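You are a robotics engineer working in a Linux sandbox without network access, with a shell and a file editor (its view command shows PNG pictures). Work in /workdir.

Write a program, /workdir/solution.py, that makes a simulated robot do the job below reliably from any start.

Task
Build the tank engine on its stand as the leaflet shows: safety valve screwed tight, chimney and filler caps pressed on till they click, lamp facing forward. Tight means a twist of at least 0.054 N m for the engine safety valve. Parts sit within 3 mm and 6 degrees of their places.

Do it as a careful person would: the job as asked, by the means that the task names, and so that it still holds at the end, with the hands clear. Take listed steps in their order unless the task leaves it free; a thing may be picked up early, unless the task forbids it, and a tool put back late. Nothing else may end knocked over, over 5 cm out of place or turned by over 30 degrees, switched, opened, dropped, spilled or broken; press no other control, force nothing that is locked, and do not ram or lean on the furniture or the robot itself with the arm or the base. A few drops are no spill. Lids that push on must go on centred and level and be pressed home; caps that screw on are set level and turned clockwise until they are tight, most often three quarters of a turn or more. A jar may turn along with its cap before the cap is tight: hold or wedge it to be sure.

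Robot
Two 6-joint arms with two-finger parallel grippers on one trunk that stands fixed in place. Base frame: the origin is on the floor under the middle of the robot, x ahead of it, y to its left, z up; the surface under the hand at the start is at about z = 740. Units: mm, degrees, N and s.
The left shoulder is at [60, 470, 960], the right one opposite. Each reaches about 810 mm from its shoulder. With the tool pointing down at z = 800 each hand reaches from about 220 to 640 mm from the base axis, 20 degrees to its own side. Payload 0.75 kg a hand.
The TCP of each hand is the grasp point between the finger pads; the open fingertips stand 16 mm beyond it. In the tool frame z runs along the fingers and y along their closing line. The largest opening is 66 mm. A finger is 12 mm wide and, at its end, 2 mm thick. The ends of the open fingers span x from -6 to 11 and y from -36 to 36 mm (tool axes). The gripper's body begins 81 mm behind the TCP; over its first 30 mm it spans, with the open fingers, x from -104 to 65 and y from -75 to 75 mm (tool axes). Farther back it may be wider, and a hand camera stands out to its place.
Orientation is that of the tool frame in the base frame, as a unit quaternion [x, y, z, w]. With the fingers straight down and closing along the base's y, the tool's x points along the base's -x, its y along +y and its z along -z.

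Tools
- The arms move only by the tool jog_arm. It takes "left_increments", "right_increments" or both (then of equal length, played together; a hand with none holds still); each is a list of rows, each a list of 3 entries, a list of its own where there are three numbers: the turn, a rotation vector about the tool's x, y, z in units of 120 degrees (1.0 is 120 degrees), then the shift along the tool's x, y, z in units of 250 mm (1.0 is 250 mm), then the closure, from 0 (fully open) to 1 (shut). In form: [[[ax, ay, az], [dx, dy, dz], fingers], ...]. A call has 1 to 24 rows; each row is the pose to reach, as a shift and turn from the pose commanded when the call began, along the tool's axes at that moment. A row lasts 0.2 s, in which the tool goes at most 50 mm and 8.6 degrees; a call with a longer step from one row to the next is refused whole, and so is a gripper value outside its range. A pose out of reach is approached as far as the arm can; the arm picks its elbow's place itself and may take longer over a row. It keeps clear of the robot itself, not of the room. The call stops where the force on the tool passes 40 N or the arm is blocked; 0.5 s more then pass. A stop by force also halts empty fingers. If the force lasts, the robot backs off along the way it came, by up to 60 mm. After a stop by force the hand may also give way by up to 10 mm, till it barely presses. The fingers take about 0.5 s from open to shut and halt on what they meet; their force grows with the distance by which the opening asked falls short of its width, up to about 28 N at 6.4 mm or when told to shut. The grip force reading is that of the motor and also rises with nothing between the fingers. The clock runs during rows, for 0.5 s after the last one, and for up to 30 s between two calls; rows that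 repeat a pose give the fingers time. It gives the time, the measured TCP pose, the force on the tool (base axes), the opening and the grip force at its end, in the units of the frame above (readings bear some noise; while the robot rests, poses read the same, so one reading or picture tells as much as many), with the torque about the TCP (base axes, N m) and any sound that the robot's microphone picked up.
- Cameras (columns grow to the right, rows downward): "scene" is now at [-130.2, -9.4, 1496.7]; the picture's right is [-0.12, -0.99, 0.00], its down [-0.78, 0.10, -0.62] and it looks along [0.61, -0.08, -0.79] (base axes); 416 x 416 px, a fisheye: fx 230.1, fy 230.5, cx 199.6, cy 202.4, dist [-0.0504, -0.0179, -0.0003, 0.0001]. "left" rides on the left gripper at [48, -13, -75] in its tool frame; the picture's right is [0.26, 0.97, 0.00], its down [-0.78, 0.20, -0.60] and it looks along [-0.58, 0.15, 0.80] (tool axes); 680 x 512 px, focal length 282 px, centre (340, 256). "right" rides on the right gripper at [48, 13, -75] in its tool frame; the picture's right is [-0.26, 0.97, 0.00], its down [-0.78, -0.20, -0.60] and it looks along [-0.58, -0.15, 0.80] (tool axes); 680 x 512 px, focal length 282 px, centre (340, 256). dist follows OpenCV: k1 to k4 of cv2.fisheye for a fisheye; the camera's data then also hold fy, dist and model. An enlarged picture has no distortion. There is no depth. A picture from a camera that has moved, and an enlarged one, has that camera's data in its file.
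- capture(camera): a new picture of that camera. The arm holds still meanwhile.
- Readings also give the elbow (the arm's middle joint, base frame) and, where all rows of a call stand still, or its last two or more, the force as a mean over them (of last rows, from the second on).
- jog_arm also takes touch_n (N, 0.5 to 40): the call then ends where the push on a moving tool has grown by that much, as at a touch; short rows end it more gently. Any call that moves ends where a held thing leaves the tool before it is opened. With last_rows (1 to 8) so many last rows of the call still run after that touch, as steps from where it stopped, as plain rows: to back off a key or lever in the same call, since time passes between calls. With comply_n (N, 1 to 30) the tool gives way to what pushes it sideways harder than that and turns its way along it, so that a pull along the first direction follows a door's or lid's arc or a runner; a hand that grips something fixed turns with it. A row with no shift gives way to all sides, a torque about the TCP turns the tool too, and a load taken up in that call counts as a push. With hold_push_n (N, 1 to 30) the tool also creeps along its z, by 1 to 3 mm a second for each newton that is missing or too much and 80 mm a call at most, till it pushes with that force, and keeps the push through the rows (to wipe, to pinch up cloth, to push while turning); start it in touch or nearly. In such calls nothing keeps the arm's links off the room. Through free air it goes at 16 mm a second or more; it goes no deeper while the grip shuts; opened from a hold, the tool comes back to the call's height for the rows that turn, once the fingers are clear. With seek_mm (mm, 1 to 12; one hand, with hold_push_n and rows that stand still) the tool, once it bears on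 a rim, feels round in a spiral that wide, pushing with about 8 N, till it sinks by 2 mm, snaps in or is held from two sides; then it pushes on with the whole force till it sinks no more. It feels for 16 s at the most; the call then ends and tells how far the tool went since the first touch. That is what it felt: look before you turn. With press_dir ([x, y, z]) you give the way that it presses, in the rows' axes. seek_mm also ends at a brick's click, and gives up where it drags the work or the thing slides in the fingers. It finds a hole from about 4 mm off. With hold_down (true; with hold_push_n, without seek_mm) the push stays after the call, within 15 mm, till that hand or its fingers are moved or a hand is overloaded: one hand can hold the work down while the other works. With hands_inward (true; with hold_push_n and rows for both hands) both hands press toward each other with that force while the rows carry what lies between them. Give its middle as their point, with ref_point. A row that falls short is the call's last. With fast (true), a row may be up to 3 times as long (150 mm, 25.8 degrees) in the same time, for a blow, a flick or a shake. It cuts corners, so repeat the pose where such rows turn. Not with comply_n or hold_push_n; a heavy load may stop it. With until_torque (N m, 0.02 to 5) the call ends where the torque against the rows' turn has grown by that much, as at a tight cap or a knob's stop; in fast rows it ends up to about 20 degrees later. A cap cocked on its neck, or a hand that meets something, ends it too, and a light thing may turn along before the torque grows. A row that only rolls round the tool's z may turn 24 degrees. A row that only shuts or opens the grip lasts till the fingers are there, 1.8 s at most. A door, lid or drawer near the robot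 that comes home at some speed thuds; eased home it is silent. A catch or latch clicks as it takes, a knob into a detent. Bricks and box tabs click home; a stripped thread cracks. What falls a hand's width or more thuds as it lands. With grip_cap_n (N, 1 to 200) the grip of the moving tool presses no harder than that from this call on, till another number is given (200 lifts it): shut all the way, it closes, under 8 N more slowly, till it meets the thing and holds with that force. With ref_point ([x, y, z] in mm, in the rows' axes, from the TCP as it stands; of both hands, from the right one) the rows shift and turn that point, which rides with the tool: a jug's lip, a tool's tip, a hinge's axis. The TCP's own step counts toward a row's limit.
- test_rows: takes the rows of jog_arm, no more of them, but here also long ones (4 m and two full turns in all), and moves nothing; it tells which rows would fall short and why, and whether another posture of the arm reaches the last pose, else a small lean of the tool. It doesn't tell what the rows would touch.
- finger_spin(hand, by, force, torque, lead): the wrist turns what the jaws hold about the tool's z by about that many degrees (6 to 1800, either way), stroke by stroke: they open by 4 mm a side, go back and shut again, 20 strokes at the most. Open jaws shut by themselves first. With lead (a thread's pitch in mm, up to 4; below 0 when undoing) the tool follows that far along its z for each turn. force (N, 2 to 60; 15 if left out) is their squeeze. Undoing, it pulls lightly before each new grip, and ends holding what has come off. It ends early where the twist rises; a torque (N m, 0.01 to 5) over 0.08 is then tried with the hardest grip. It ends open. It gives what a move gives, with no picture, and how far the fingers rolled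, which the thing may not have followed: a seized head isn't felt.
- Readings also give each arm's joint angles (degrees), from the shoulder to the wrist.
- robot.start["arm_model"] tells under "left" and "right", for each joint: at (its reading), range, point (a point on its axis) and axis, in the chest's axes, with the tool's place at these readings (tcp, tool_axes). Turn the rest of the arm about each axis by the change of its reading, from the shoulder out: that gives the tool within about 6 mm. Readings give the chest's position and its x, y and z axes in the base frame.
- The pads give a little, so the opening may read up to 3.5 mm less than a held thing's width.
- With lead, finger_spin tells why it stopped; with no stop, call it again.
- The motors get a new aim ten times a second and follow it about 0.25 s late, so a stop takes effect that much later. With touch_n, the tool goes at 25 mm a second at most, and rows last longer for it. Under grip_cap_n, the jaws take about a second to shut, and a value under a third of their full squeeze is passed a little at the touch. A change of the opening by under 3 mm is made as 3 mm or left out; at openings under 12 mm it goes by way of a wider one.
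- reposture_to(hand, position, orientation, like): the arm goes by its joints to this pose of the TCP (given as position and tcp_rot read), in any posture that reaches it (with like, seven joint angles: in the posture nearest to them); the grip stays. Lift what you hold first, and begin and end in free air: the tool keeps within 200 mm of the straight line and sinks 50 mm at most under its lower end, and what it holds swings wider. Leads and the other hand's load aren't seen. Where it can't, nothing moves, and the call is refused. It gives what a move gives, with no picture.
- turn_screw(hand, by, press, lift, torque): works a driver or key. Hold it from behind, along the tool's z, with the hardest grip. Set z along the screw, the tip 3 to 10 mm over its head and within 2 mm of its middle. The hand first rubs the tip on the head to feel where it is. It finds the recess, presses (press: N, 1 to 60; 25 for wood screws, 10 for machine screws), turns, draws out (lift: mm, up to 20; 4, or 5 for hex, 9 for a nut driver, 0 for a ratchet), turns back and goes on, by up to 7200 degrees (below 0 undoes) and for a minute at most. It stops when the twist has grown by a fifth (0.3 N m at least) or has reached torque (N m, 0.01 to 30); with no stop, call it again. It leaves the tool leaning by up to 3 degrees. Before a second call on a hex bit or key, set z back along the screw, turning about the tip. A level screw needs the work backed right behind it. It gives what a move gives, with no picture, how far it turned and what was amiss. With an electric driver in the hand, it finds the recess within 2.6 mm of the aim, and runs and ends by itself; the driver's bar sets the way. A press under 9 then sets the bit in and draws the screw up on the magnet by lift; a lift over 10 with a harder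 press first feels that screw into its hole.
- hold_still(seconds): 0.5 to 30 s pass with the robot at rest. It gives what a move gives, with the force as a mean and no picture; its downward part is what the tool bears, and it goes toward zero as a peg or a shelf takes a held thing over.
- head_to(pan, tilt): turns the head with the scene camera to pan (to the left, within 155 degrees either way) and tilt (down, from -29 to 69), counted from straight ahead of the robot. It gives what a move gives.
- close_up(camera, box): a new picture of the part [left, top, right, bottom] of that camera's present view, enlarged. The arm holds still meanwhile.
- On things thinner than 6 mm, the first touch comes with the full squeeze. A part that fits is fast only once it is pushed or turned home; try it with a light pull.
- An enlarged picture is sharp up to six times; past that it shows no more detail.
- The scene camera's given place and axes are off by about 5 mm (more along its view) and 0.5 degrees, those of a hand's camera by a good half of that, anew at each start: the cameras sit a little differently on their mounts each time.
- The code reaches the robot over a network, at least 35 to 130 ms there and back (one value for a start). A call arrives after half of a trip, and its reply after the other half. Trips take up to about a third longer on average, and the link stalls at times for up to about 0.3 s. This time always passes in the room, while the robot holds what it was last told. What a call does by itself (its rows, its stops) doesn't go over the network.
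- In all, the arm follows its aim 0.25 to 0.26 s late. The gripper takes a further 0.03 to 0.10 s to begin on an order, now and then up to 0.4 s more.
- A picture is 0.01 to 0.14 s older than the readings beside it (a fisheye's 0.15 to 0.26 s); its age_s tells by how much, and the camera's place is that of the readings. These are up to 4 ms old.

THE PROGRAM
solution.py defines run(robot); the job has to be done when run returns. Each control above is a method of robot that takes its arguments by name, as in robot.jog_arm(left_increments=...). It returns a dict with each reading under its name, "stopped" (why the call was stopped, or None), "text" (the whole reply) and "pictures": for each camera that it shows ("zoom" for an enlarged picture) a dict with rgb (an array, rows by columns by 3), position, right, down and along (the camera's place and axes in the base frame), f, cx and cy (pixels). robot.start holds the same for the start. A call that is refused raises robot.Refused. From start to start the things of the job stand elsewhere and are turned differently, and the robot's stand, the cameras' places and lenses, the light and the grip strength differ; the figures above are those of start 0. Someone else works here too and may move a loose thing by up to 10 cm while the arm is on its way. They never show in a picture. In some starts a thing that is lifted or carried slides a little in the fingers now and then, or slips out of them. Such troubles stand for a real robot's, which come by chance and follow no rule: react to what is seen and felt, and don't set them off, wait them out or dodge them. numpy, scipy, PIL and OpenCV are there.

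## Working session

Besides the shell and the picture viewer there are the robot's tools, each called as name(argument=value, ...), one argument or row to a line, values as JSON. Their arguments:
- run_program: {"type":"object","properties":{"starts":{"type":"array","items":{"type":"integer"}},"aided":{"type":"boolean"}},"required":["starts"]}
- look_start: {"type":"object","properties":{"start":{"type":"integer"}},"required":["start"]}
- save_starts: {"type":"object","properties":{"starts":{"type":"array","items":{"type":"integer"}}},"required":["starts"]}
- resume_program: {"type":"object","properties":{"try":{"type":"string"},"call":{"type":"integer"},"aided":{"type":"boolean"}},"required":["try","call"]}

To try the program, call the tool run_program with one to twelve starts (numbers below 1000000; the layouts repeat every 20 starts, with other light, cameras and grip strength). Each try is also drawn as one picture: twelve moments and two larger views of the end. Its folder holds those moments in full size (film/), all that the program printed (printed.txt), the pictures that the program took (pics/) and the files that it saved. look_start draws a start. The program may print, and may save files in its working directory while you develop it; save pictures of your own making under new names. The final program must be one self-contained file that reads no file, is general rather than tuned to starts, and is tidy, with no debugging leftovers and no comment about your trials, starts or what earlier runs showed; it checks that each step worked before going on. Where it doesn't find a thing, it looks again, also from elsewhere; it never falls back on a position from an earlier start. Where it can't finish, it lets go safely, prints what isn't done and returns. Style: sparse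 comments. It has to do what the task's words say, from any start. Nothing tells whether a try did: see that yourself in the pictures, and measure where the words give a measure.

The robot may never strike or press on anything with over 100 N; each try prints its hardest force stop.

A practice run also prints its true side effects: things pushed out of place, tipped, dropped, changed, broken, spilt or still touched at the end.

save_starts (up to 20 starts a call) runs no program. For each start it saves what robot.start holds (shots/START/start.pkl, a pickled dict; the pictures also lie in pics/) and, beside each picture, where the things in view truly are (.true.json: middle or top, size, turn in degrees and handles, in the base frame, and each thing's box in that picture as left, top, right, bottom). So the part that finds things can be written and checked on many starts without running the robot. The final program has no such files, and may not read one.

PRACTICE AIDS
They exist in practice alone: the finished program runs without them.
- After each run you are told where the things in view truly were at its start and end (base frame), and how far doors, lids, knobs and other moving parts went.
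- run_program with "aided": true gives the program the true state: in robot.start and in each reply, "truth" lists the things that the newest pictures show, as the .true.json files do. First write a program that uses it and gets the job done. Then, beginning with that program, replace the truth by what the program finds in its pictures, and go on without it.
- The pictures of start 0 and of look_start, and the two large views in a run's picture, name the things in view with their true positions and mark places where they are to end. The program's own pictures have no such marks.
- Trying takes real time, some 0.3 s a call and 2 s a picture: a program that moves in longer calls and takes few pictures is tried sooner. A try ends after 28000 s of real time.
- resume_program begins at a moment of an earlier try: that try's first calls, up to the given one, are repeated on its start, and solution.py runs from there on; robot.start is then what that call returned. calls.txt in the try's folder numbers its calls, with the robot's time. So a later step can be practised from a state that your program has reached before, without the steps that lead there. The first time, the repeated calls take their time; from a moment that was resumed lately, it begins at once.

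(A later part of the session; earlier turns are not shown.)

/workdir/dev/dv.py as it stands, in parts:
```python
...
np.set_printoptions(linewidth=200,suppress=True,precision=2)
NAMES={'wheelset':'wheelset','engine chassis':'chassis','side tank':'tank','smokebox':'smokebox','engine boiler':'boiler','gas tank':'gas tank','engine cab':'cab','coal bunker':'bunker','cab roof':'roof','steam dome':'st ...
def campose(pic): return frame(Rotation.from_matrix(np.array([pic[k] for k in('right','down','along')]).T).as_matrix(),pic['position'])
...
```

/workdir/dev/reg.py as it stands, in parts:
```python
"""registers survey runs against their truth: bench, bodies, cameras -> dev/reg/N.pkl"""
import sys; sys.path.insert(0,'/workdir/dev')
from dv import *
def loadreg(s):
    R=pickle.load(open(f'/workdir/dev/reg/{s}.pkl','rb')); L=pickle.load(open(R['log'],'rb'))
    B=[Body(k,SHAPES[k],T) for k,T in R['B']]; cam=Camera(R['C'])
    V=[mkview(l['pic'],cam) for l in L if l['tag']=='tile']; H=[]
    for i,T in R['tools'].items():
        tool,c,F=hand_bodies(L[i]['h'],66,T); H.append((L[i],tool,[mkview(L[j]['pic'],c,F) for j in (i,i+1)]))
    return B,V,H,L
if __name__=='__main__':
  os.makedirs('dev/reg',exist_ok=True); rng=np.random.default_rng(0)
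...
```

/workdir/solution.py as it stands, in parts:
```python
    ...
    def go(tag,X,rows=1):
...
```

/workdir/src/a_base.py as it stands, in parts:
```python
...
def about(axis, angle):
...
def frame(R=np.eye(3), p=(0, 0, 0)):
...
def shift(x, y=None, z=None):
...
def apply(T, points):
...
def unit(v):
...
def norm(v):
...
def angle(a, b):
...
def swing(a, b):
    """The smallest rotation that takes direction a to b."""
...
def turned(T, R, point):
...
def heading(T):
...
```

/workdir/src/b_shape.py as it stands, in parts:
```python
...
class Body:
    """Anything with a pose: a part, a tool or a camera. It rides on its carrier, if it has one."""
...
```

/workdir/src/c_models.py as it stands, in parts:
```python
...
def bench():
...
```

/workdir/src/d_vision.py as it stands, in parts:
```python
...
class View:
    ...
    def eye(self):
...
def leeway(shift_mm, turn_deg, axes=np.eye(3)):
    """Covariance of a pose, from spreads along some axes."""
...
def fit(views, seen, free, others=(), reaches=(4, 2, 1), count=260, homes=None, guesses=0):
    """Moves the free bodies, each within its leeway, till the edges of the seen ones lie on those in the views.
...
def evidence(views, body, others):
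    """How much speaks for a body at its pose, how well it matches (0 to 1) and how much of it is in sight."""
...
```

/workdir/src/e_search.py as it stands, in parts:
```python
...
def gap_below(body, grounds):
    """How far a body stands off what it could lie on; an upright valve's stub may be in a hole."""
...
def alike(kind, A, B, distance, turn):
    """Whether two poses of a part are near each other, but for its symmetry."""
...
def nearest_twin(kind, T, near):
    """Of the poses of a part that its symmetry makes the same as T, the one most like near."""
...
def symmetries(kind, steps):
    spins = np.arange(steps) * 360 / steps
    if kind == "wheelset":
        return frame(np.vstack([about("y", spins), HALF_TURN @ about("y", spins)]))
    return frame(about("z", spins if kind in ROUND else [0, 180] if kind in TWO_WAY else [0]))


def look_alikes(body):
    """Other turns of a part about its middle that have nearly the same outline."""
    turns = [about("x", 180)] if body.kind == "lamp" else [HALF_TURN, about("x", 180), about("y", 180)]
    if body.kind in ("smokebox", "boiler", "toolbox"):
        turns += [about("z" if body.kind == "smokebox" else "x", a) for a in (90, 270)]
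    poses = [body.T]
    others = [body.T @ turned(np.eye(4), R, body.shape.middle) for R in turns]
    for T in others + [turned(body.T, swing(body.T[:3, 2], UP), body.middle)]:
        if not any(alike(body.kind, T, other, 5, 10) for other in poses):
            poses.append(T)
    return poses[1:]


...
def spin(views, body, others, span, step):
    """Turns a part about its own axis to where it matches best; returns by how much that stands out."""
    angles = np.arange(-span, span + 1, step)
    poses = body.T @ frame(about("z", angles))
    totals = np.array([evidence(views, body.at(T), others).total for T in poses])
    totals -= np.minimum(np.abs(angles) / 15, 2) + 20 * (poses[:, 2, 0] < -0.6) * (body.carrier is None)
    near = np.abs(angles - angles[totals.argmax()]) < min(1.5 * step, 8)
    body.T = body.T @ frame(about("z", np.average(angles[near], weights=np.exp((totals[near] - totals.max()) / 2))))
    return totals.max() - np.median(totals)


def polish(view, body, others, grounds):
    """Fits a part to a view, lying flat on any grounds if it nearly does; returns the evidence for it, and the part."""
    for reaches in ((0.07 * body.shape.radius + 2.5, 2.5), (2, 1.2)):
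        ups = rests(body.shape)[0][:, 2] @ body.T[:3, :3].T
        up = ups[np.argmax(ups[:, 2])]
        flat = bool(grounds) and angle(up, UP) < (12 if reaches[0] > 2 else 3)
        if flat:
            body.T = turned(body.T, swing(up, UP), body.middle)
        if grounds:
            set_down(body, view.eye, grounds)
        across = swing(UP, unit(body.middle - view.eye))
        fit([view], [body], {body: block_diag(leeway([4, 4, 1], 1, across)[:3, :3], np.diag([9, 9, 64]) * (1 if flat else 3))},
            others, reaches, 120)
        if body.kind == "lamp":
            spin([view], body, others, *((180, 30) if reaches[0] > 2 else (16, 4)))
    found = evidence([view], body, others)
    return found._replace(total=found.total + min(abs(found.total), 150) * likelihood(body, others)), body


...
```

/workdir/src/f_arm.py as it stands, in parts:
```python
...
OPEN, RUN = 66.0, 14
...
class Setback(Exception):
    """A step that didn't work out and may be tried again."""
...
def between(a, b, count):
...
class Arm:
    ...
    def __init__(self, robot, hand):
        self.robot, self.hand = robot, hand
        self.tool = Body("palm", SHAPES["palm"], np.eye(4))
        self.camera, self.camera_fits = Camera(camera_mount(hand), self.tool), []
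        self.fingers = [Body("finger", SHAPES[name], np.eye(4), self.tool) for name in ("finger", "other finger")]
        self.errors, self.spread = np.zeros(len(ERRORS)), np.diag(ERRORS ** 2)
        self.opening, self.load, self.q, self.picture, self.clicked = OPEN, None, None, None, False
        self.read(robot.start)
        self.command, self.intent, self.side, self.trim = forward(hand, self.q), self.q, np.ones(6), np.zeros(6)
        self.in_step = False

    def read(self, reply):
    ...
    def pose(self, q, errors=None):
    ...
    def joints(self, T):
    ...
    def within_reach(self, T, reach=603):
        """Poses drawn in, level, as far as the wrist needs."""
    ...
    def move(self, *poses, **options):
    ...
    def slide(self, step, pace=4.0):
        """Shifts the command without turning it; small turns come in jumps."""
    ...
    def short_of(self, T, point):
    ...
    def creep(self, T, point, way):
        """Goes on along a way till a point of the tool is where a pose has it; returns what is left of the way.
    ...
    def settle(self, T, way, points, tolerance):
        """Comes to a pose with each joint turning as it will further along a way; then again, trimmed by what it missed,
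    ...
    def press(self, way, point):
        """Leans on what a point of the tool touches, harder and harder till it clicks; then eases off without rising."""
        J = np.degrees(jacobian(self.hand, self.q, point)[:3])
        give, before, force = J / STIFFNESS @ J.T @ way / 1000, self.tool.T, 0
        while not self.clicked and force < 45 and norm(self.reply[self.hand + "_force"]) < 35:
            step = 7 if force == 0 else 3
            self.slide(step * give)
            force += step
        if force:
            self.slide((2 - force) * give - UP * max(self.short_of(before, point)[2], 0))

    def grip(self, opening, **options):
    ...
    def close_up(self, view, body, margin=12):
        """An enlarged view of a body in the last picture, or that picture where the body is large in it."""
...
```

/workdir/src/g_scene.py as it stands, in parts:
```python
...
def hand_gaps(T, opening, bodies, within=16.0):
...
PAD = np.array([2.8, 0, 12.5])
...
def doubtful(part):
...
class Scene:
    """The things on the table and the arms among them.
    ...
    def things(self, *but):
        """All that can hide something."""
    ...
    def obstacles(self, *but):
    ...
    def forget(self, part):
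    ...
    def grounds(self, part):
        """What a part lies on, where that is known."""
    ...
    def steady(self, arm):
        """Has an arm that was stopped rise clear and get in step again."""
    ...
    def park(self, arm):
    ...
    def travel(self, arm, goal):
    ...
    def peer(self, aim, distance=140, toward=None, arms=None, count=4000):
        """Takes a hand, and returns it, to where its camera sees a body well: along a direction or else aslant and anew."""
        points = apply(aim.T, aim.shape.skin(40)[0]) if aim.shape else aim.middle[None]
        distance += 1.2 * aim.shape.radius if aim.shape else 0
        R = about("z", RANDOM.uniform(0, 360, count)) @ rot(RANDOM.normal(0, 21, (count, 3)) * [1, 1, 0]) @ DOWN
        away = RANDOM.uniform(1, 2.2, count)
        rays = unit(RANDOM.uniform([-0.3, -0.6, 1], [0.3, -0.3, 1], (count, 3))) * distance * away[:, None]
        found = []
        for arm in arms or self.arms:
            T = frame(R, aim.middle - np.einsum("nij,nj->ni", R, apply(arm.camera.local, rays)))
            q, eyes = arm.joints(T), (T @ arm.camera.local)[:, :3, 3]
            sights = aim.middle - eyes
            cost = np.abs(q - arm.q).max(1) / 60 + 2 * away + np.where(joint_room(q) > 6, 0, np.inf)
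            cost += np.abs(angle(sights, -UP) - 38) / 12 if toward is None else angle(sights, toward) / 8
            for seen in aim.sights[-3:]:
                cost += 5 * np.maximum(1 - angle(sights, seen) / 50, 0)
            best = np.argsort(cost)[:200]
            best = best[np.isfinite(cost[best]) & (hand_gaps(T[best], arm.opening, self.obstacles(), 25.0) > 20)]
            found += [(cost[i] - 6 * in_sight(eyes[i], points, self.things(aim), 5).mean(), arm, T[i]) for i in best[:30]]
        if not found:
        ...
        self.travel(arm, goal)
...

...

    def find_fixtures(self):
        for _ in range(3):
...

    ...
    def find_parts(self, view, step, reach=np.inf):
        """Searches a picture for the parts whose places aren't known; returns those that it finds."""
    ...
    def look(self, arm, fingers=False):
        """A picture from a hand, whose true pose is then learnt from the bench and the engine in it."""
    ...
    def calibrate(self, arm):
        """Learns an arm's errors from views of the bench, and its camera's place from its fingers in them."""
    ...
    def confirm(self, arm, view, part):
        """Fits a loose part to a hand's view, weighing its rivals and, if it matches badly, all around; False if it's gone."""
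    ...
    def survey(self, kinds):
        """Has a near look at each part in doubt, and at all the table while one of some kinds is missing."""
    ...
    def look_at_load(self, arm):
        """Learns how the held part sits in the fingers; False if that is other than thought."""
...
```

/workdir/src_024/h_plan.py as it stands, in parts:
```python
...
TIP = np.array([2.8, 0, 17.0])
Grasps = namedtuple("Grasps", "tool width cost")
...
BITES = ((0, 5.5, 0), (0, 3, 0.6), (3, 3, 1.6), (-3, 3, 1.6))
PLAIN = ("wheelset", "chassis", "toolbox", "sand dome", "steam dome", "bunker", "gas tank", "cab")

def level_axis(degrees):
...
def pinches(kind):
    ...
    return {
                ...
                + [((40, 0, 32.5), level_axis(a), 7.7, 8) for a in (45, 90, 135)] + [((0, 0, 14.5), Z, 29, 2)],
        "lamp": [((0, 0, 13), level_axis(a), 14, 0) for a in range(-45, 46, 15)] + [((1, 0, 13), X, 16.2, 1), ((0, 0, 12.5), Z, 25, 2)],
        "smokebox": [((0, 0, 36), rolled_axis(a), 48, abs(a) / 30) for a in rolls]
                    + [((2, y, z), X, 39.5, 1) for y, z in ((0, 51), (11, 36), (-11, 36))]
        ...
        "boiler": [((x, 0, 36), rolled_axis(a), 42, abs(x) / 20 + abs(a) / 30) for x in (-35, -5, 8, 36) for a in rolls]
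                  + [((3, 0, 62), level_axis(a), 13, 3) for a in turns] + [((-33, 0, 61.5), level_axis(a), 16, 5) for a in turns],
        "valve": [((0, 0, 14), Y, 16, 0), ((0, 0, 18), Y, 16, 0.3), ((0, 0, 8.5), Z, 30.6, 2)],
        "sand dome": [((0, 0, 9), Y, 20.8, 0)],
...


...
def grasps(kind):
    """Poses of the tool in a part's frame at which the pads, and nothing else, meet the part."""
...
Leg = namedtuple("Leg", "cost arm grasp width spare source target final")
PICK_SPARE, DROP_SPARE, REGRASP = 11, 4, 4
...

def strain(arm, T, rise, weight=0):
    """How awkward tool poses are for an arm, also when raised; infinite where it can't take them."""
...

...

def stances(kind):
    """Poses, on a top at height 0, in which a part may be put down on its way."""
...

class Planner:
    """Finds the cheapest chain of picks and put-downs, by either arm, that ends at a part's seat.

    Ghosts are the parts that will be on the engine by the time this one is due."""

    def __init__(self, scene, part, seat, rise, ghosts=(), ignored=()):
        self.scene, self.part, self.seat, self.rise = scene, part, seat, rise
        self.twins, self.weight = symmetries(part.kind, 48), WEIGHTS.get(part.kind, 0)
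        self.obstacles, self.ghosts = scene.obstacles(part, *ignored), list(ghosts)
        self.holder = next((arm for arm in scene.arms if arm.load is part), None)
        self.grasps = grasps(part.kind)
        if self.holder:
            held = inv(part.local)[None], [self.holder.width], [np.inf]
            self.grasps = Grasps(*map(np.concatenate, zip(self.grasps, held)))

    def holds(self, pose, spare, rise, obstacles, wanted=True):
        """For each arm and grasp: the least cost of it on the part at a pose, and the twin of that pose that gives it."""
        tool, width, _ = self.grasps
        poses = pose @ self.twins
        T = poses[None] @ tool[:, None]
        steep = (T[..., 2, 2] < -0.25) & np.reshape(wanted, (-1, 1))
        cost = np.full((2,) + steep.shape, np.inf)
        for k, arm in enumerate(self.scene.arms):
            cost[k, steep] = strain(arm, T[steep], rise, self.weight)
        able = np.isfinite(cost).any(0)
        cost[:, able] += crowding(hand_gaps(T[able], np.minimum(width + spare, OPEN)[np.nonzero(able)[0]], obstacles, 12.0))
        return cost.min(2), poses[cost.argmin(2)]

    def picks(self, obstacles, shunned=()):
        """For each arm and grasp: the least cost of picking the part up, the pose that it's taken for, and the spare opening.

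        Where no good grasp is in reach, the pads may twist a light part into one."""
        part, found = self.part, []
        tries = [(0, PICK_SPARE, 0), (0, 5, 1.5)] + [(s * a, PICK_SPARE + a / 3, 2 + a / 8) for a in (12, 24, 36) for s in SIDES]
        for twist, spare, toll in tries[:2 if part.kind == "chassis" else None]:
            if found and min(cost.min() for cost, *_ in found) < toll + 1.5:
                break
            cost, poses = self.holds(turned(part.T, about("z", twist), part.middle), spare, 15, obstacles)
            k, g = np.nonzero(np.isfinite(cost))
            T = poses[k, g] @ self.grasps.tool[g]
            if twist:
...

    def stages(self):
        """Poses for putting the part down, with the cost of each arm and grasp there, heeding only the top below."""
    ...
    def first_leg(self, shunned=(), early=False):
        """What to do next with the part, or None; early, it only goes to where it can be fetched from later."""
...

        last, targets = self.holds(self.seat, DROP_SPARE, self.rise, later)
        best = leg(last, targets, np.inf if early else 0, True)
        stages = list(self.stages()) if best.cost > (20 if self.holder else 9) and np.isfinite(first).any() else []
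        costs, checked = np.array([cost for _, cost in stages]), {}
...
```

```bash
cd /workdir; python3 - <<'EOF'
s=open('src/e_search.py').read()
s=s.replace('''    """Turns a part about its own axis to where it matches best; returns by how much that stands out."""''','''    """Turns a part about its own axis to where it matches best."""''')
s=s.replace("np.minimum(np.abs(angles) / 15, 2)","np.minimum(np.abs(angles) / 8, 5)")
s=s.replace("    return totals.max() - np.median(totals)\n","")
s=s.replace("(180, 30) if reaches[0] > 2","(180, 20) if reaches[0] > 2")
open('src/e_search.py','w').write(s)

s=open('src/h_plan.py').read()
s=s.replace('''        "lamp": [((0, 0, 13), level_axis(a), 14, 0) for a in range(-45, 46, 15)] + [((1, 0, 13), X, 16.2, 1), ((0, 0, 12.5), Z, 25, 2)],
''','''        "lamp": [((0, 0, 13), level_axis(a), 14, 0) for a in range(-45, 46, 15)] + [((0, 0, 12.5), Z, 25, 2)]
                + [((0.7, 0, 13), level_axis(a), 16, 1.5) for a in range(60, 121, 15)] + [((0, 0, 3.5), level_axis(a), 14, 2) for a in turns],
''')
s=s.replace('''[((-33, 0, 61.5), level_axis(a), 16, 5) for a in turns],''','''[((-33, 0, 61.5), level_axis(a), 16, 5) for a in turns]
                  + [((3, 0, 41), Z, 52, 3)],''')
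a=s.index('def strain('); b=s.index('def stances(')
s=s[:a]+'''def strain(arm, T, rise, weight=0, slack=0):
    """How awkward tool poses are for an arm, also when raised; infinite where it can't take them."""
    cost = (angle(T[..., :3, 2], -UP) / 45) ** 2 + (angle(T[..., :3, :3] @ arm.camera.local[:3, 2], -UP) / 70) ** 2
    for q, spare in ((arm.joints(T), slack), (arm.joints(shift(0, 0, rise) @ T), slack + 5)):
        room = np.minimum(q - Q_LOW, Q_HIGH - q)
        cost = cost + np.maximum(1 - room / [5, 10, 26 + 30 * weight, 15, 12, 10], 0) ** 2 @ [1, 1, 1.5, 1, 1, 1]
        cost = np.where((room + spare * np.array([0.5, 0.1, 1, 0.5, 0.3, 0.5])).min(-1) > 0, cost, np.inf)
    wrist = (T[..., :3, 3] - WRIST * T[..., :3, 2] - SHOULDER[arm.hand])[..., :2]
    return np.where(norm(wrist) > 200, cost, np.inf)


def crowding(gap):
    cost = 0.5 * np.maximum(1 - gap / 12, 0) + 3 * np.maximum(1 - gap / 4, 0) ** 2 + 8 * np.maximum(0.5 - gap, 0)
    return np.where(gap > -1.2, cost, np.inf)


'''+s[b:]
a=s.index('class Planner:')
s=s[:a]+'''class Planner:
    """Finds the cheapest chain of picks and put-downs, by either arm, that ends at a part's seat.

    Ghosts are the parts that will be on the engine by the time this one is due."""

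    def __init__(self, scene, part, seat, rise, ghosts=(), ignored=()):
        self.scene, self.part, self.seat, self.rise = scene, part, seat, rise
        self.twins, self.weight = symmetries(part.kind, 48), WEIGHTS.get(part.kind, 0)
        self.obstacles, self.ghosts = scene.obstacles(part, *ignored), list(ghosts)
        self.holder = next((arm for arm in scene.arms if arm.load is part), None)
        self.grasps = grasps(part.kind)
        if self.holder:
            held = inv(part.local)[None], [self.holder.width], [np.inf]
            self.grasps = Grasps(*map(np.concatenate, zip(self.grasps, held)))

    def holds(self, pose, spare, rise, obstacles, wanted=True, sweep=0):
        """For each arm and grasp: the least cost of it on the part at a pose, and the twin of that pose that gives it.

        With a sweep, so many twins to either side count too. The grasp that a hand has now is judged leniently."""
        tool, width, toll = self.grasps
        poses = pose @ self.twins
        T = poses[None] @ tool[:, None]
        steep = (T[..., 2, 2] < -0.25) & np.reshape(wanted, (-1, 1))
        cost = np.full((2,) + steep.shape, np.inf)
        for k, arm in enumerate(self.scene.arms):
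            cost[k, steep] = strain(arm, T[steep], rise, self.weight, 3 * np.isinf(toll)[np.nonzero(steep)[0]])
        able = np.isfinite(cost).any(0)
        g = np.nonzero(able)[0]
        cost[:, able] += crowding(hand_gaps(T[able], np.minimum(width + spare, OPEN)[g], obstacles, 12.0) + np.isinf(toll)[g])
        cost = np.max([np.roll(cost, step, 2) for step in range(-sweep, sweep + 1)], 0)
        return cost.min(2), poses[cost.argmin(2)]

    def picks(self, obstacles, shunned=()):
        """For each arm and grasp: the least cost of picking the part up, the pose that it's taken for, and the spare opening.

        Where no good grasp is in reach, the pads may twist a light part into one."""
        part, found = self.part, []
        tries = [(0, PICK_SPARE, 0), (0, 5, 1.5)] + [(s * a, PICK_SPARE + a / 3, 2 + a / 8) for a in (12, 24, 36) for s in SIDES]
        for twist, spare, toll in tries[:2 if part.kind == "chassis" or not self.scene.grounds(part) else None]:
            if found and min(cost.min() for cost, *_ in found) < toll + 2.5:
                break
            cost, poses = self.holds(turned(part.T, about("z", twist), part.middle), spare, 15, obstacles)
            k, g = np.nonzero(np.isfinite(cost))
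            T = poses[k, g] @ self.grasps.tool[g]
            if twist:
                cost[k, g] += crowding(hand_gaps(T, np.minimum(self.grasps.width[g] + spare, OPEN), [part], 4.0))
            for arm, failed in shunned:
                cost[k, g] += 5 * (k == self.scene.arms.index(arm)) * (np.sum(T[:, :3, :3] * failed[:3, :3], (1, 2)) > 2.9)
            found.append((cost + toll + self.grasps.cost, poses, np.full(cost.shape, spare)))
        return cheapest(found)

    def drops(self, seat, obstacles):
        """For each arm and grasp: the least cost of bringing the part to its seat, and the pose that it has there.

        The valve needs room for a stroke. A cap may be let go of higher up, or aslant, on its neck."""
        tries = [(np.eye(4), 0, 0)]
        if self.part.kind == "valve":
            tries = [(np.eye(4), 6, 0), (np.eye(4), 4, 1.5), (np.eye(4), 2, 5)]
        if self.part.kind == "cap":
            tries += [(frame(about("x", a), 2.5 * UP), 0, 1.5 + a ** 2 / 36) for a in (0, 6, -6, 12, -12)]
        found = []
        for change, sweep, toll in tries:
            cost, poses = self.holds(seat @ change, 10 if sweep else DROP_SPARE, self.rise, obstacles, sweep=sweep)
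            found.append((cost + toll, poses))
        return cheapest(found)

    def in_place(self):
        """How to take hold of the part again where it stands in its socket, or None."""
        cost, poses = self.drops(self.part.T, self.obstacles)
        k, g = np.unravel_index((cost + self.grasps.cost).argmin(), cost.shape)
        leg = Leg(cost[k, g], self.scene.arms[k], self.grasps.tool[g], self.grasps.width[g], 10, poses[k, g], poses[k, g], True)
        return leg if np.isfinite(leg.cost) else None

    def blocker(self):
        """A loose part that makes this one much harder to pick up, or None."""
        loose = [other for other in self.scene.loose if other is not self.part]
        crowded = self.picks(self.obstacles)[0].min()
        if crowded > 9:
            cost, poses, spares = self.picks([body for body in self.obstacles if body not in loose])
            k, g = np.unravel_index(cost.argmin(), cost.shape)
            if cost[k, g] < crowded - 7:
                T, opening = (poses[k, g] @ self.grasps.tool[g])[None], min(self.grasps.width[g] + spares[k, g], OPEN)
                return min(loose, key=lambda other: hand_gaps(T, opening, [other])[0])
        return None

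'''+s[s.index('    def stages(self):'):]
s=s.replace('''        last, targets = self.holds(self.seat, DROP_SPARE, self.rise, later)
''','''        last, targets = self.drops(self.seat, later)
''')
s=s.replace('''def stances(kind):''','''def cheapest(options):
    """Of some tuples of arrays that begin with a cost for each arm and grasp, the entries of least cost."""
    columns = [np.array(column) for column in zip(*options)]
    best = (columns[0].argmin(0), *np.indices(columns[0].shape[1:]))
    return [column[best] for column in columns]


def stances(kind):''')
s=s.replace("best.cost > (20 if self.holder else 9)","best.cost > (25 if self.holder else 10)")
open('src/h_plan.py','w').write(s)

s=open('src/f_arm.py').read()
s=s.replace('''        while not self.clicked and force < 45 and norm(self.reply[self.hand + "_force"]) < 35:
            step = 7 if force == 0 else 3
            self.slide(step * give)
            force += step
''','''        for step in (7, *[3] * 13):
            if self.clicked or norm(self.reply[self.hand + "_force"]) > 35 or self.short_of(before, point)[2] > 9:
                break
            self.slide(step * give)
            force += step
''')
s=s.replace("self.opening, self.load, self.q, self.picture, self.clicked = OPEN, None, None, None, False","self.opening, self.clicked = OPEN, False\n        self.load = self.q = self.picture = None")
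open('src/f_arm.py','w').write(s)
EOF
cat > src/i_build.py <<'EOF'
from h_plan import *


# ---------------------------------------------------------------- building

# A seat: the kind of part, what it goes on and where, and the way down to it as (forward, up) from there.
Seat = namedtuple("Seat", "kind on place way")
PINS = ((0, 11), (0, 4), (0, 0.7))
SEATS = {
    "front wheelset": Seat("wheelset", "stand", (45, 0, 35), ((0, 10), (0, 4), (0, 0.5))),
    "rear wheelset": Seat("wheelset", "stand", (-45, 0, 35), ((0, 10), (0, 4), (0, 0.5))),
    "chassis": Seat("chassis", "stand", (2, 0, 61), ((0, 34), (0, 26), (0, 18), (0, 9), (0, 1))),
    "toolbox": Seat("toolbox", "chassis", (83, 36, 0), PINS),
    "right tank": Seat("tank", "chassis", (0.5, -34.5, 0), PINS),
    "left tank": Seat("tank", "chassis", (0.5, 34.5, 0), PINS),
    "lamp": Seat("lamp", "chassis", (111, 0, 0), PINS),
    "smokebox": Seat("smokebox", "chassis", (79, 0, 0), PINS),
    "boiler": Seat("boiler", "chassis", (3, 0, 0), ((-2.7, 50), (-1.8, 37), (-0.9, 24), *PINS)),
    "safety valve": Seat("valve", "boiler", (-33, 0, 65.5), ((0, 10.5), (0, 5), (0, 3.5))),
    "sand dome": Seat("sand dome", "boiler", (37, 0, 58), ((0, 13), (0, 6), (0, 1))),
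    "steam dome": Seat("steam dome", "boiler", (3, 0, 58), ((0, 13), (0, 6), (0, 1))),
    "bunker": Seat("bunker", "chassis", (-110.5, 0, 0), PINS),
    "gas tank": Seat("gas tank", "chassis", (-77.5, 0, 0), PINS),
    "cab": Seat("cab", "chassis", (-77.5, 0, 0), ((-1.8, 62), (-0.9, 52), (0.1, 42), (0.1, 33), (0, 22), *PINS)),
    "roof": Seat("roof", "cab", (0, 0, 77.8), ((0, 10), (0, 3.5), (0, 0.7))),
    "right filler cap": Seat("cap", "right tank", (40, 0, 29), ((0, 11), (0, 5), (0, 3))),
    "left filler cap": Seat("cap", "left tank", (40, 0, 29), ((0, 11), (0, 5), (0, 3))),
    "chimney": Seat("chimney", "smokebox", (0, 0, 61), ((0, 14), (0, 7), (0, 4))),
}
FASTENED = ("valve", "cap", "chimney")
HOVER, PITCH, VALVE_GRIP = 42, 1.5, 14
TROUBLES = (Setback, ValueError, IndexError, ZeroDivisionError)


class Builder:
    def __init__(self, robot):
        self.scene, self.fitted = Scene(robot), {}
        self.shunned, self.misses, self.presses = [], 0, 0
        self.taken_at = self.held_width = None

    def seat_pose(self, name):
        seat = SEATS[name]
        if name == "chassis" and {"front wheelset", "rear wheelset"} <= set(self.fitted):
            front, rear = (self.fitted[end + " wheelset"].local[:3, 3] for end in ("front", "rear"))
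            return self.scene.bench.T @ frame(swing([1, 0, 0], (front - rear) * [1, 1, 0]),
                                              (front + rear) / 2 * [1, 1, 0] + seat.place)
        below = self.fitted[seat.on].T if seat.on in self.fitted else self.seat_pose(seat.on)
        return below @ shift(seat.place)

    def planner(self, part, name=None, ignored=()):
        """A planner for a part's way to a seat, by default the next one of its kind."""
        free = [other for other in SEATS if other not in self.fitted]
        name = name or next(other for other in free if SEATS[other].kind == part.kind)
        ghosts = [Body(SEATS[n].kind, SHAPES[SEATS[n].kind], self.seat_pose(n)) for n in free[:free.index(name)]]
        way = SEATS[name].way
        return Planner(self.scene, part, self.seat_pose(name) @ shift(0, 0, way[-1][1]), way[0][1] + 5, ghosts, ignored)

    def socket_of(self, part):
        """The seat in which a part stands that is screwed or pressed on, and so must not be lifted; or None."""
        for name, seat in SEATS.items():
            if seat.kind == part.kind and seat.kind in FASTENED and seat.on in self.fitted and name not in self.fitted:
                T = inv(self.seat_pose(name)) @ part.T
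                if norm(T[:2, 3]) < 3 and abs(T[2, 3]) < seat.way[-1][1] + 3.3 and T[2, 2] > 0.95:
                    return name
        return None

    # ---- taking hold and letting go

    def way_out(self, arm, T):
        """The freest straight way for the empty hand from a pose."""
        sideways = unit(UP - T[:3, 1] * T[2, 1])
        ways = np.vstack([sideways, unit(between(sideways, -T[:3, 2], 4))])
        poses = arm.within_reach(frame(p=ways[:, None] * np.linspace(3, HOVER, 8)[:, None]) @ T)
        room = hand_gaps(poses.reshape(-1, 4, 4), arm.opening, self.scene.obstacles(), 8.0).reshape(len(ways), -1)
        return ways[np.argmax(room.min(1) + room.mean(1) + 0.3 * np.arange(len(ways)) / len(ways))]

    def take(self, part, leg, force=200):
        """Takes hold of a part as a leg has it; False if the part turns out to lie otherwise."""
        scene, arm = self.scene, leg.arm
        arm.opening, assumed = min(leg.width + leg.spare, OPEN), part.T
        grasp = leg.source @ leg.grasp
        way = self.way_out(arm, grasp)
        self.shunned.append((arm, grasp))
        scene.travel(arm, shift(HOVER * way) @ grasp)
        if not scene.confirm(arm, scene.look(arm), part):
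            raise Setback(f"the {part.kind} isn't where it was")
        if doubtful(part) or not alike(part.kind, part.T, assumed, 4, 5):
            self.shunned.pop()
            return False
        grasp = part.T @ inv(assumed) @ grasp
        arm.settle(shift(7 * way) @ grasp, -way, PAD[None], 0.9)
        if arm.creep(grasp, PAD, -way) > 1.3:
            arm.creep(grasp, PAD, -way)
        slack = inv(arm.tool.T) @ grasp
        arm.grip(0, grip_cap_n=force)
        if abs(arm.width + 0.8 - leg.width) > min(4, 0.6 * leg.width):
            arm.grip(leg.width + leg.spare)
            arm.move(shift(HOVER * way) @ grasp, pace=15)
            raise Setback(f"the fingers missed the {part.kind}")
        self.shunned.pop()
        part.carrier, arm.load, self.taken_at, self.held_width = arm.tool, part, arm.tool.T, arm.width
        part.local = shift(slack[0, 3], 0, slack[2, 3]) @ inv(leg.grasp)
        return True

    def check_load(self, arm):
        """Whether the held part still sits in the fingers as it did."""
        if arm.width < 0.4 * self.held_width:
            raise Setback(f"the {arm.load.kind} slipped out of the fingers")
        return self.scene.look_at_load(arm)

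    def unload(self, arm):
        part, T = arm.load, arm.load.T
        part.carrier, part.local, arm.load = None, T, None

    def release(self, arm):
        """Opens as far as there is room and draws the hand away."""
        openings = np.minimum(self.held_width + np.arange(DROP_SPARE, 18, 2), OPEN)
        room = hand_gaps(np.array([arm.tool.T] * len(openings)), openings, self.scene.obstacles())
        self.unload(arm)
        arm.grip(openings[np.argmax(np.minimum(room + 1, (openings - self.held_width) / 2))])
        arm.move(shift(HOVER * self.way_out(arm, arm.tool.T)) @ arm.tool.T, pace=9)

    def lower(self, arm, start, poses, point):
        """Lowers a point of the tool through poses, leaning little on what it meets; returns how far it stays above the last."""
        lag = 0
        for before, T in zip([start] + poses, poses):
            way = unit(apply(T, point) - apply(before, point))
            for _ in range(3):
                left = arm.creep(T, point, way)
                lag += left
                if left < 1 or lag > 5:
                    break
            if left > 2.8:
                break
        return -arm.short_of(poses[-1], point)[2]

    def put_down(self, arm, target, insist=False):
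        part = arm.load
        self.scene.travel(arm, shift(0, 0, 22) @ target @ inv(part.local))
        if insist or self.check_load(arm):
            goal = nearest_twin(part.kind, target, part.T) @ inv(part.local)
            arm.move(shift(0, 0, 6) @ goal, pace=8)
            self.lower(arm, shift(0, 0, 6) @ goal, [shift(0, 0, 0.3) @ goal], PAD)
            self.release(arm)
            self.misses = 0

    def put_back(self, arm):
        """Puts the held part down where it was taken from, however it sits in the fingers."""
        there = arm.load.at(self.taken_at @ arm.load.local)
        sunk = min(gap_below(there, [self.scene.bench, self.scene.table]), 0)
        self.put_down(arm, shift(0, 0, -sunk) @ there.T, insist=True)

    # ---- putting a part on the engine

    def insert(self, arm, name, target):
        """Lowers the held part into its seat, makes it fast and lets go; False if it is still in the hand."""
        part, way = arm.load, SEATS[name].way
        rest = inv(self.seat_pose(name) @ shift(0, 0, way[-1][1])) @ target
        aside = RANDOM.normal(0, 0.7, 2) * (self.misses > 0)

        def tool_at(forward, up):
            return self.seat_pose(name) @ shift(forward + aside[0], aside[1], up) @ rest @ inv(part.local)

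        above = shift(0, 0, RUN) @ tool_at(*way[0])
        self.scene.travel(arm, above)
        if not self.check_load(arm):
            return False
        span = 0 if part.kind in (*ROUND, "lamp") else np.minimum(0.6 * part.shape.high, 45) * [1, 1, 0]
        feet = apply(part.local, np.array([[1], [-1]]) * span + UP * part.shape.low[2] * (part.kind != "wheelset"))
        start, *poses = [tool_at(*point) for point in way]
        arm.settle(start, unit(poses[0][:3, 3] - start[:3, 3]), feet, 0.5)
        arm.clicked = False
        if self.lower(arm, start, poses, feet.mean(0)) > (1.8 if part.kind in FASTENED else 2.8):
            arm.move(start, above, pace=8)
            self.misses += 1
            raise Setback(f"the {name} didn't go down")
        self.make_fast(arm, name, 1200)
        return True

    def make_fast(self, arm, name, degrees):
        """Screws or presses the held part on, where it is one that needs it, and lets go."""
        part = arm.load
        try:
            if part.kind == "valve":
                self.screw(arm, name, degrees)
            elif part.kind == "chimney" or part.kind == "cap" and self.may_press(arm, name):
                self.press(arm, name, part.local[:3, 3])
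        finally:
            self.release(arm)

    def may_press(self, arm, name):
        """Whether a cap is held firmly and level, with room for the hand to follow it home."""
        cap, home = arm.load, nearest_twin("cap", self.seat_pose(name), arm.load.T)
        firm = norm(cap.middle - apply(arm.tool.T, PAD)) < 3.2 and angle(cap.T[:3, 2], UP) < 4
        return firm and hand_gaps((home @ inv(cap.local))[None], arm.width + DROP_SPARE, self.scene.obstacles())[0] > 1.2

    def press(self, arm, name, point):
        """Presses a part home, a little toward the engine's middle line so as not to tip the engine."""
        aside = apply(inv(self.scene.bench.T), self.seat_pose(name)[:3, 3])[1]
        arm.press(unit(-UP - aside / 250 * self.scene.bench.T[:3, 1]), point)
        self.presses += 3 if arm.clicked else 1

    def poke(self, cap, name, count=2500):
        """Presses a cap home with the shut fingertips; returns the arm, or None if the cap turns out to lie otherwise."""
        scene, top = self.scene, shift(0, 0, cap.shape.high[2])
        R = rot(RANDOM.normal(0, 14, (count, 3)) * [1, 1, 0]) @ about("z", RANDOM.uniform(0, 360, count)) @ DOWN
        tips = TIP - np.clip(R[:, 2, :2] * 10, -1, 1) @ [[4, 0, 0], [0, 1, 0]]
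        T = frame(R, (self.seat_pose(name) @ top)[:3, 3] - np.einsum("nij,nj->ni", R, tips))
        cost = np.array([strain(arm, T, 12) for arm in scene.arms]) + 5 * np.abs(R[:, 2, 0])
        able = np.isfinite(cost).any(0)
        cost[:, able] += crowding(hand_gaps(T[able], 0, scene.obstacles(cap)) - 1)
        k, i = np.unravel_index(cost.argmin(), cost.shape)
        if not np.isfinite(cost[k, i]):
            raise Setback(f"no hand gets at the {name}")
        arm, assumed = scene.arms[k], self.seat_pose(name)
        arm.opening = 0
        scene.travel(arm, shift(0, 0, HOVER) @ T[i])
        if not scene.confirm(arm, scene.look(arm), cap) or self.socket_of(cap) != name:
            return None
        home = self.seat_pose(name) @ inv(assumed) @ T[i]
        arm.settle(shift(0, 0, 9) @ home, -UP, tips[i][None], 0.7)
        arm.clicked = False
        self.lower(arm, shift(0, 0, 9) @ home, [shift(0, 0, 2.5) @ home], tips[i])
        self.press(arm, name, tips[i])
        arm.move(shift(0, 0, HOVER) @ home, pace=9)
        return arm

    def screw(self, arm, name, degrees):
        """Turns the held valve clockwise, stroke by stroke, with a grip that slips once the valve is tight."""
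        part, foot = arm.load, arm.load.T[:3, 3]
        height = np.clip(apply(inv(self.seat_pose(name)), foot)[2], 0, 5)
        poses = turned(turned(arm.tool.T, swing(part.T[:3, 2], UP), foot), about("z", np.arange(70, -61, -5)), foot)
        free = np.isfinite(strain(arm, poses, 0, slack=3)) & (hand_gaps(poses, 26, self.scene.obstacles()) > 2)
        first, last = 14 - np.argmin(np.r_[free[13::-1], False]), 14 + np.argmin(np.r_[free[15:], False])
        if last - first < 5:
            raise Setback("there is no room to turn the valve")
        begin, done, bias = 14, 0, np.zeros(3)
        arm.grip(0, grip_cap_n=VALVE_GRIP)
        for _ in range(45):
            end = min(last, begin + (degrees - done) // 5)
            arm.move(*shift(bias - 1.5 * UP) @ poses[begin:end + 1], pace=12)
            sunk = min(PITCH * (end - begin) / 72, height)
            done, height, poses, begin = done + 5 * (end - begin), height - sunk, shift(0, 0, -sunk) @ poses, first + 2
            if done >= degrees:
                break
            arm.grip(26)
            for back in (end, begin, begin):
                arm.move(*shift(bias) @ poses[first:back + 1][::-1], *shift(bias) @ poses[first + 1:begin + 1], pace=25)
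                miss = arm.short_of(poses[begin], PAD)
                bias += 0.7 * miss
                if norm(miss * [1, 1, 0.5]) < 1.3:
                    break
            arm.grip(0)
            if abs(arm.width - self.held_width) > 3:
                raise Setback("the fingers missed the valve")

    def fasten(self, part, name):
        """Works on a part that stands in its socket; True if it is fast and seated then."""
        if part.kind == "cap":
            arm = self.poke(part, name)
            return arm is not None and self.presses > 1 and self.seated(arm, part, name)
        leg = self.planner(part, name).in_place()
        if leg is None:
            raise Setback(f"no hand gets at the {name}")
        before, height = part.T, (inv(self.seat_pose(name)) @ part.T)[2, 3]
        if not self.take(part, leg, VALVE_GRIP if part.kind == "valve" else 200):
            return False
        leg.arm.clicked = False
        self.make_fast(leg.arm, name, 90 if height < 1 else 450 + 240 * int(height))
        part.T = nearest_twin(part.kind, part.T, before)
        if part.kind == "chimney":
            return self.presses > 1 and self.seated(leg.arm, part, name)
        # These strokes turn a loose valve's hexagon by half a face.
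        return self.seated(leg.arm, part, name) and abs((heading(part.T) - heading(before) + 30) % 60 - 30) < 12

    def seated(self, arm, part, name):
        """Looks, from more than one side if need be, whether a part has come to rest in its seat."""
        scene, views, others = self.scene, [], self.scene.things(part)
        part.sights, part.rivals = [], []
        for attempt in range(3):
            if attempt or part.kind in ("lamp", "valve"):
                arm = scene.peer(part, toward=-UP - scene.bench.T[:3, 0] if part.kind == "lamp" else None)
            view = scene.look(arm)
            seat = nearest_twin(part.kind, self.seat_pose(name), part.T)
            body = part.at(seat)
            views.append(arm.close_up(view, body))
            part.sights.append(body.middle - view.eye)
            fit(views, [body], {body: leeway(2, 3)}, others, (4, 2, 1), guesses=200)
            for span, step in {"lamp": [(180, 20), (12, 2)], "valve": [(30, 4)]}.get(part.kind, ()):
                spin(views, body, others, span, step)
            if evidence(views, body, others).match > 0.52:
                part.T = body.T
                home = alike(part.kind, body.T, seat, 1.5 if part.kind in FASTENED else 2.2, 3.8)
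                if attempt or home and angle(part.sights[-1], -UP) > 15:
                    return home
            elif attempt:
                break
        scene.confirm(arm, view, part)
        return False

    def adopt(self, part, name):
        """Counts a seated part to the engine."""
        seen = nearest_twin(part.kind, part.T, self.seat_pose(name))
        part.carrier, self.fitted[name] = self.fitted[SEATS[name].on], part
        part.T = seen if SEATS[name].on == "stand" else self.seat_pose(name)
        self.scene.loose.remove(part)
        self.scene.built.append(part)

    # ---- the order of things

    def shut_in(self, part, name):
        """Whether the engine will be in the way of a part by the time it is due."""
        if apply(inv(self.scene.bench.T), part.middle)[1] > -30:
            return False
        planner = self.planner(part, name, self.scene.loose)
        later = planner.picks(planner.obstacles + planner.ghosts)[0].min()
        return later > 7 and later > planner.picks(planner.obstacles)[0].min() + 2.5

    def deliver(self, arm, name, early):
        """Takes the held part a step on; True if it is fast and seated then."""
        part = arm.load
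        due = part.kind == SEATS[name].kind
        leg = self.planner(part, name if due else None).first_leg(early=early or not due or self.misses > 1)
        if leg is None:
            self.shunned.append((arm, self.taken_at))
            self.put_back(arm)
        elif not leg.final:
            self.put_down(arm, leg.target)
        elif self.insert(arm, name, leg.target) and (part.kind not in ("cap", "chimney") or self.presses > 1):
            return self.seated(arm, part, name) and part.kind != "valve"
        return False

    def fetch(self, parts, name, early):
        """Picks up the handiest of some parts, or first a neighbour that is in its way."""
        planners = [self.planner(part, name) for part in parts]
        plans = [(leg, planner.part) for planner in planners if (leg := planner.first_leg(self.shunned, early))]
        if not plans or min(leg.cost for leg, _ in plans) > 12:
            blockers = [planner.blocker() for planner in planners]
            others = [other for other in blockers if other and other not in parts] if all(blockers) else []
            plans = [(leg, other) for other in others if (leg := self.planner(other).first_leg(self.shunned, True))] or plans
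        if not plans:
            for part in parts:
                part.rivals, part.sights = [(0, inv(part.T) @ T) for T in look_alikes(part)], part.sights[-1:]
            raise Setback(f"there is no way to bring the {name} to its place")
        leg, part = min(plans, key=lambda plan: plan[0].cost)
        if self.take(part, leg):
            self.presses = 0
            leg.arm.move(shift(0, 0, 18) @ leg.arm.tool.T, pace=8)
            self.check_load(leg.arm)

    def advance(self, name, early):
        """Does the next thing for a seat; True once nothing is left to do."""
        scene, kind = self.scene, SEATS[name].kind
        holder = next((arm for arm in scene.arms if arm.load), None)
        if holder:
            part = holder.load
            done = self.deliver(holder, name, early)
        else:
            scene.survey([] if early else [kind])
            parts = [part for part in scene.loose if part.kind == kind and self.socket_of(part) in (None, name)]
            part = next((part for part in parts if self.socket_of(part)), None)
            parts = [part for part in parts if not early or self.shut_in(part, name)]
            if not parts and not early:
                raise Setback(f"the {name} isn't in sight")
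            if part is None:
                if parts:
                    self.fetch(parts, name, early)
                return not parts
            done = self.fasten(part, name)
        if done:
            self.adopt(part, name)
        return done

    def recover(self):
        for arm in self.scene.arms:
            with suppress(Setback):
                self.scene.steady(arm)
            if arm.load and arm.width < 0.4 * self.held_width:
                part = arm.load
                self.unload(arm)
                self.scene.forget(part)

    def bring(self, name, early=False):
        """Brings a part to its seat; early, it only fetches parts of that kind out from behind the stand."""
        self.shunned, self.misses, self.presses, setbacks = [], 0, 0, 0
        for _ in range(10 if early else 30):
            try:
                if self.advance(name, early):
                    return
            except TROUBLES as trouble:
                print(f"{name}: {trouble}")
                self.recover()
                setbacks += 1
                if setbacks > (2 if early else 6):
                    break
        self.empty_hands()

    def empty_hands(self):
        for arm in self.scene.arms:
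            for let_go in (self.put_back, self.put_back, self.release):
                if arm.load:
                    with suppress(*TROUBLES):
                        let_go(arm)
                    self.recover()

    def build(self):
        scene = self.scene
        scene.find_parts(scene.find_fixtures(), 2)
        self.fitted["stand"] = scene.bench
        for arm in scene.arms:
            scene.calibrate(arm)
        scene.survey(KIT)
        for name in list(SEATS)[:2:-1]:
            self.bring(name, early=True)
        for name in SEATS:
            if SEATS[name].on in self.fitted:
                self.bring(name)


def run(robot):
    builder = Builder(robot)
    try:
        builder.build()
    except TROUBLES as trouble:
        print(trouble)
    builder.empty_hands()
    for arm in builder.scene.arms:
        with suppress(*TROUBLES):
            builder.scene.park(arm)
    undone = [name for name in SEATS if name not in builder.fitted]
    print("Not done: " + ", ".join(undone) if undone else "The engine is built.")
EOF
cat > dev/plan.py <<'EOF'
import sys; sys.path.insert(0,'/workdir/dev')
from reg import *
from i_build import *
class Fake: pass
def mkbuilder(s):
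    r=Fake(); r.start=pickle.load(open(f'/workdir/shots/{s}/start.pkl','rb')); Bd=Builder(r); S=Bd.scene
    R=pickle.load(open(f'/workdir/dev/reg/{s}.pkl','rb')); B=[Body(k,SHAPES[k],T) for k,T in R['B']]
    S.bench=B[0]; S.table=Body('table',SHAPES['table'],S.bench.T); S.floors=[S.table]+[Body(k,SHAPES[k],S.bench.T) for k in('board','fixtures')]
    S.leaflet=Body('leaflet',SHAPES['leaflet'],S.bench.T@frame(about('z',-90),[0,-210,-9])); S.loose=B[1:]
    for b in S.loose: b.T=shift(0,0,-np.clip(gap_below(b,[S.bench,S.table]),-5,5))@b.T; b.sights=[UP]*3
    Bd.fitted['stand']=S.bench
    return Bd
def mkscene(s): return mkbuilder(s).scene
def desc(leg): return '%s%.0f/%.0f/%.0f'%(leg.arm.hand[0].upper(),leg.cost,angle((leg.source@leg.grasp)[:3,2],-UP),angle((leg.target@leg.grasp)[:3,2],-UP))
class Stop(Exception): pass
def simulate(B,verbose=7):
    S=B.scene; msg=[]
    def take(part,leg,force=0): B.got=(part,leg); raise Stop
    B.take=take
    for name,early in [(n,True) for n in list(SEATS)[:2:-1]]+[(n,False) for n in SEATS]:
        kind=SEATS[name].kind; m=[]; cost=0
        for n in range(6):
            parts=[p for p in S.loose if p.kind==kind and (not early or B.shut_in(p,name))]
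            if not parts: break
            try: B.fetch(parts,name,early)
            except Stop: part,leg=B.got
            except Setback: m.append('FAIL'); leg=None; part=parts[0]; cost=99; break
            part.T=leg.target; m.append((part.kind+'>' if part.kind!=kind else '')+desc(leg)); cost=max(cost,leg.cost)
            if leg.final: break
        if not early:
            if not parts: part=Body(kind,SHAPES[kind],np.eye(4)); S.loose.append(part)
            part.T=B.seat_pose(name); B.adopt(part,name)
        if len(m)>1 or cost>verbose or m and early: msg.append(('[%s:%s]' if early else '%s:%s')%(name.replace(' ','')[:9],','.join(m)))
    return ' '.join(msg)
if __name__=='__main__':
  t0=time.process_time(); print({k:len(grasps(k).tool) for k in KIT},time.process_time()-t0)
  for s in map(int,sys.argv[1:]):
    B=mkbuilder(s); t0=time.process_time(); m=simulate(B,10)
    print(s,B.scene.bench.T[:2,3].round(),'%.0fs'%(time.process_time()-t0),m,flush=True)
EOF
(timeout 550 python3 dev/plan.py 0 1 2 3 4 5 6 7 8 9 > /tmp/p1.txt 2>&1 & timeout 550 python3 dev/plan.py 10 11 12 13 14 15 16 17 18 19 > /tmp/p2.txt 2>&1; wait); cat /tmp/p1.txt /tmp/p2.txt
```

```text
{'chassis': 88, 'cab': 766, 'boiler': 3994, 'tank': 1410, 'roof': 664, 'smokebox': 1748, 'bunker': 384, 'gas tank': 144, 'wheelset': 10, 'chimney': 321, 'steam dome': 48, 'toolbox': 288, 'sand dome': 48, 'valve': 196, 'lamp': 4214, 'cap': 584} 4.582481569
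Traceback (most recent call last):
  File "/workdir/dev/plan.py", line 38, in <module>
    B=mkbuilder(s); t0=time.process_time(); m=simulate(B,10)
                                              ~~~~~~~~^^^^^^
  File "/workdir/dev/plan.py", line 23, in simulate
    parts=[p for p in S.loose if p.kind==kind and (not early or B.shut_in(p,name))]
                                                                ~~~~~~~~~^^^^^^^^
  File "/workdir/src/i_build.py", line 316, in shut_in
    later = planner.picks(planner.obstacles + planner.ghosts)[0].min()
            ~~~~~~~~~~~~~^^^^^^^^^^^^^^^^^^^^^^^^^^^^^^^^^^^^
  File "/workdir/src/h_plan.py", line 185, in picks
    cost, poses = self.holds(turned(part.T, about("z", twist), part.middle), spare, 15, obstacles)
                  ~~~~~~~~~~^^^^^^^^^^^^^^^^^^^^^^^^^^^^^^^^^^^^^^^^^^^^^^^^^^^^^^^^^^^^^^^^^^^^^^
  File "/workdir/src/h_plan.py", line 169, in holds
    cost[k, steep] = strain(arm, T[steep], rise, self.weight, 3 * np.isinf(toll)[np.nonzero(steep)[0]])
                     ~~~~~~^^^^^^^^^^^^^^^^^^^^^^^^^^^^^^^^^^^^^^^^^^^^^^^^^^^^^^^^^^^^^^^^^^^^^^^^^^^^
  File "/workdir/src/h_plan.py", line 93, in strain
    cost = np.where((room + spare * np.array([0.5, 0.1, 1, 0.5, 0.3, 0.5])).min(-1) > 0, cost, np.inf)
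                            ~~~~~~^~~~~~~~~~~~~~~~~~~~~~~~~~~~~~~~~~~~~~~~
ValueError: operands could not be broadcast together with shapes (5141,) (6,) 
{'chassis': 88, 'cab': 766, 'boiler': 3994, 'tank': 1410, 'roof': 664, 'smokebox': 1748, 'bunker': 384, 'gas tank': 144, 'wheelset': 10, 'chimney': 321, 'steam dome': 48, 'toolbox': 288, 'sand dome': 48, 'valve': 196, 'lamp': 4214, 'cap': 584} 4.636763939
Traceback (most recent call last):
  File "/workdir/dev/plan.py", line 38, in <module>
    B=mkbuilder(s); t0=time.process_time(); m=simulate(B,10)
                                              ~~~~~~~~^^^^^^
  File "/workdir/dev/plan.py", line 23, in simulate
    parts=[p for p in S.loose if p.kind==kind and (not early or B.shut_in(p,name))]
                                                                ~~~~~~~~~^^^^^^^^
  File "/workdir/src/i_build.py", line 316, in shut_in
    later = planner.picks(planner.obstacles + planner.ghosts)[0].min()
            ~~~~~~~~~~~~~^^^^^^^^^^^^^^^^^^^^^^^^^^^^^^^^^^^^
  File "/workdir/src/h_plan.py", line 185, in picks
    cost, poses = self.holds(turned(part.T, about("z", twist), part.middle), spare, 15, obstacles)
                  ~~~~~~~~~~^^^^^^^^^^^^^^^^^^^^^^^^^^^^^^^^^^^^^^^^^^^^^^^^^^^^^^^^^^^^^^^^^^^^^^
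  File "/workdir/src/h_plan.py", line 169, in holds
    cost[k, steep] = strain(arm, T[steep], rise, self.weight, 3 * np.isinf(toll)[np.nonzero(steep)[0]])
                     ~~~~~~^^^^^^^^^^^^^^^^^^^^^^^^^^^^^^^^^^^^^^^^^^^^^^^^^^^^^^^^^^^^^^^^^^^^^^^^^^^^
  File "/workdir/src/h_plan.py", line 93, in strain
    cost = np.where((room + spare * np.array([0.5, 0.1, 1, 0.5, 0.3, 0.5])).min(-1) > 0, cost, np.inf)
                            ~~~~~~^~~~~~~~~~~~~~~~~~~~~~~~~~~~~~~~~~~~~~~~
ValueError: operands could not be broadcast together with shapes (5065,) (6,) 
```

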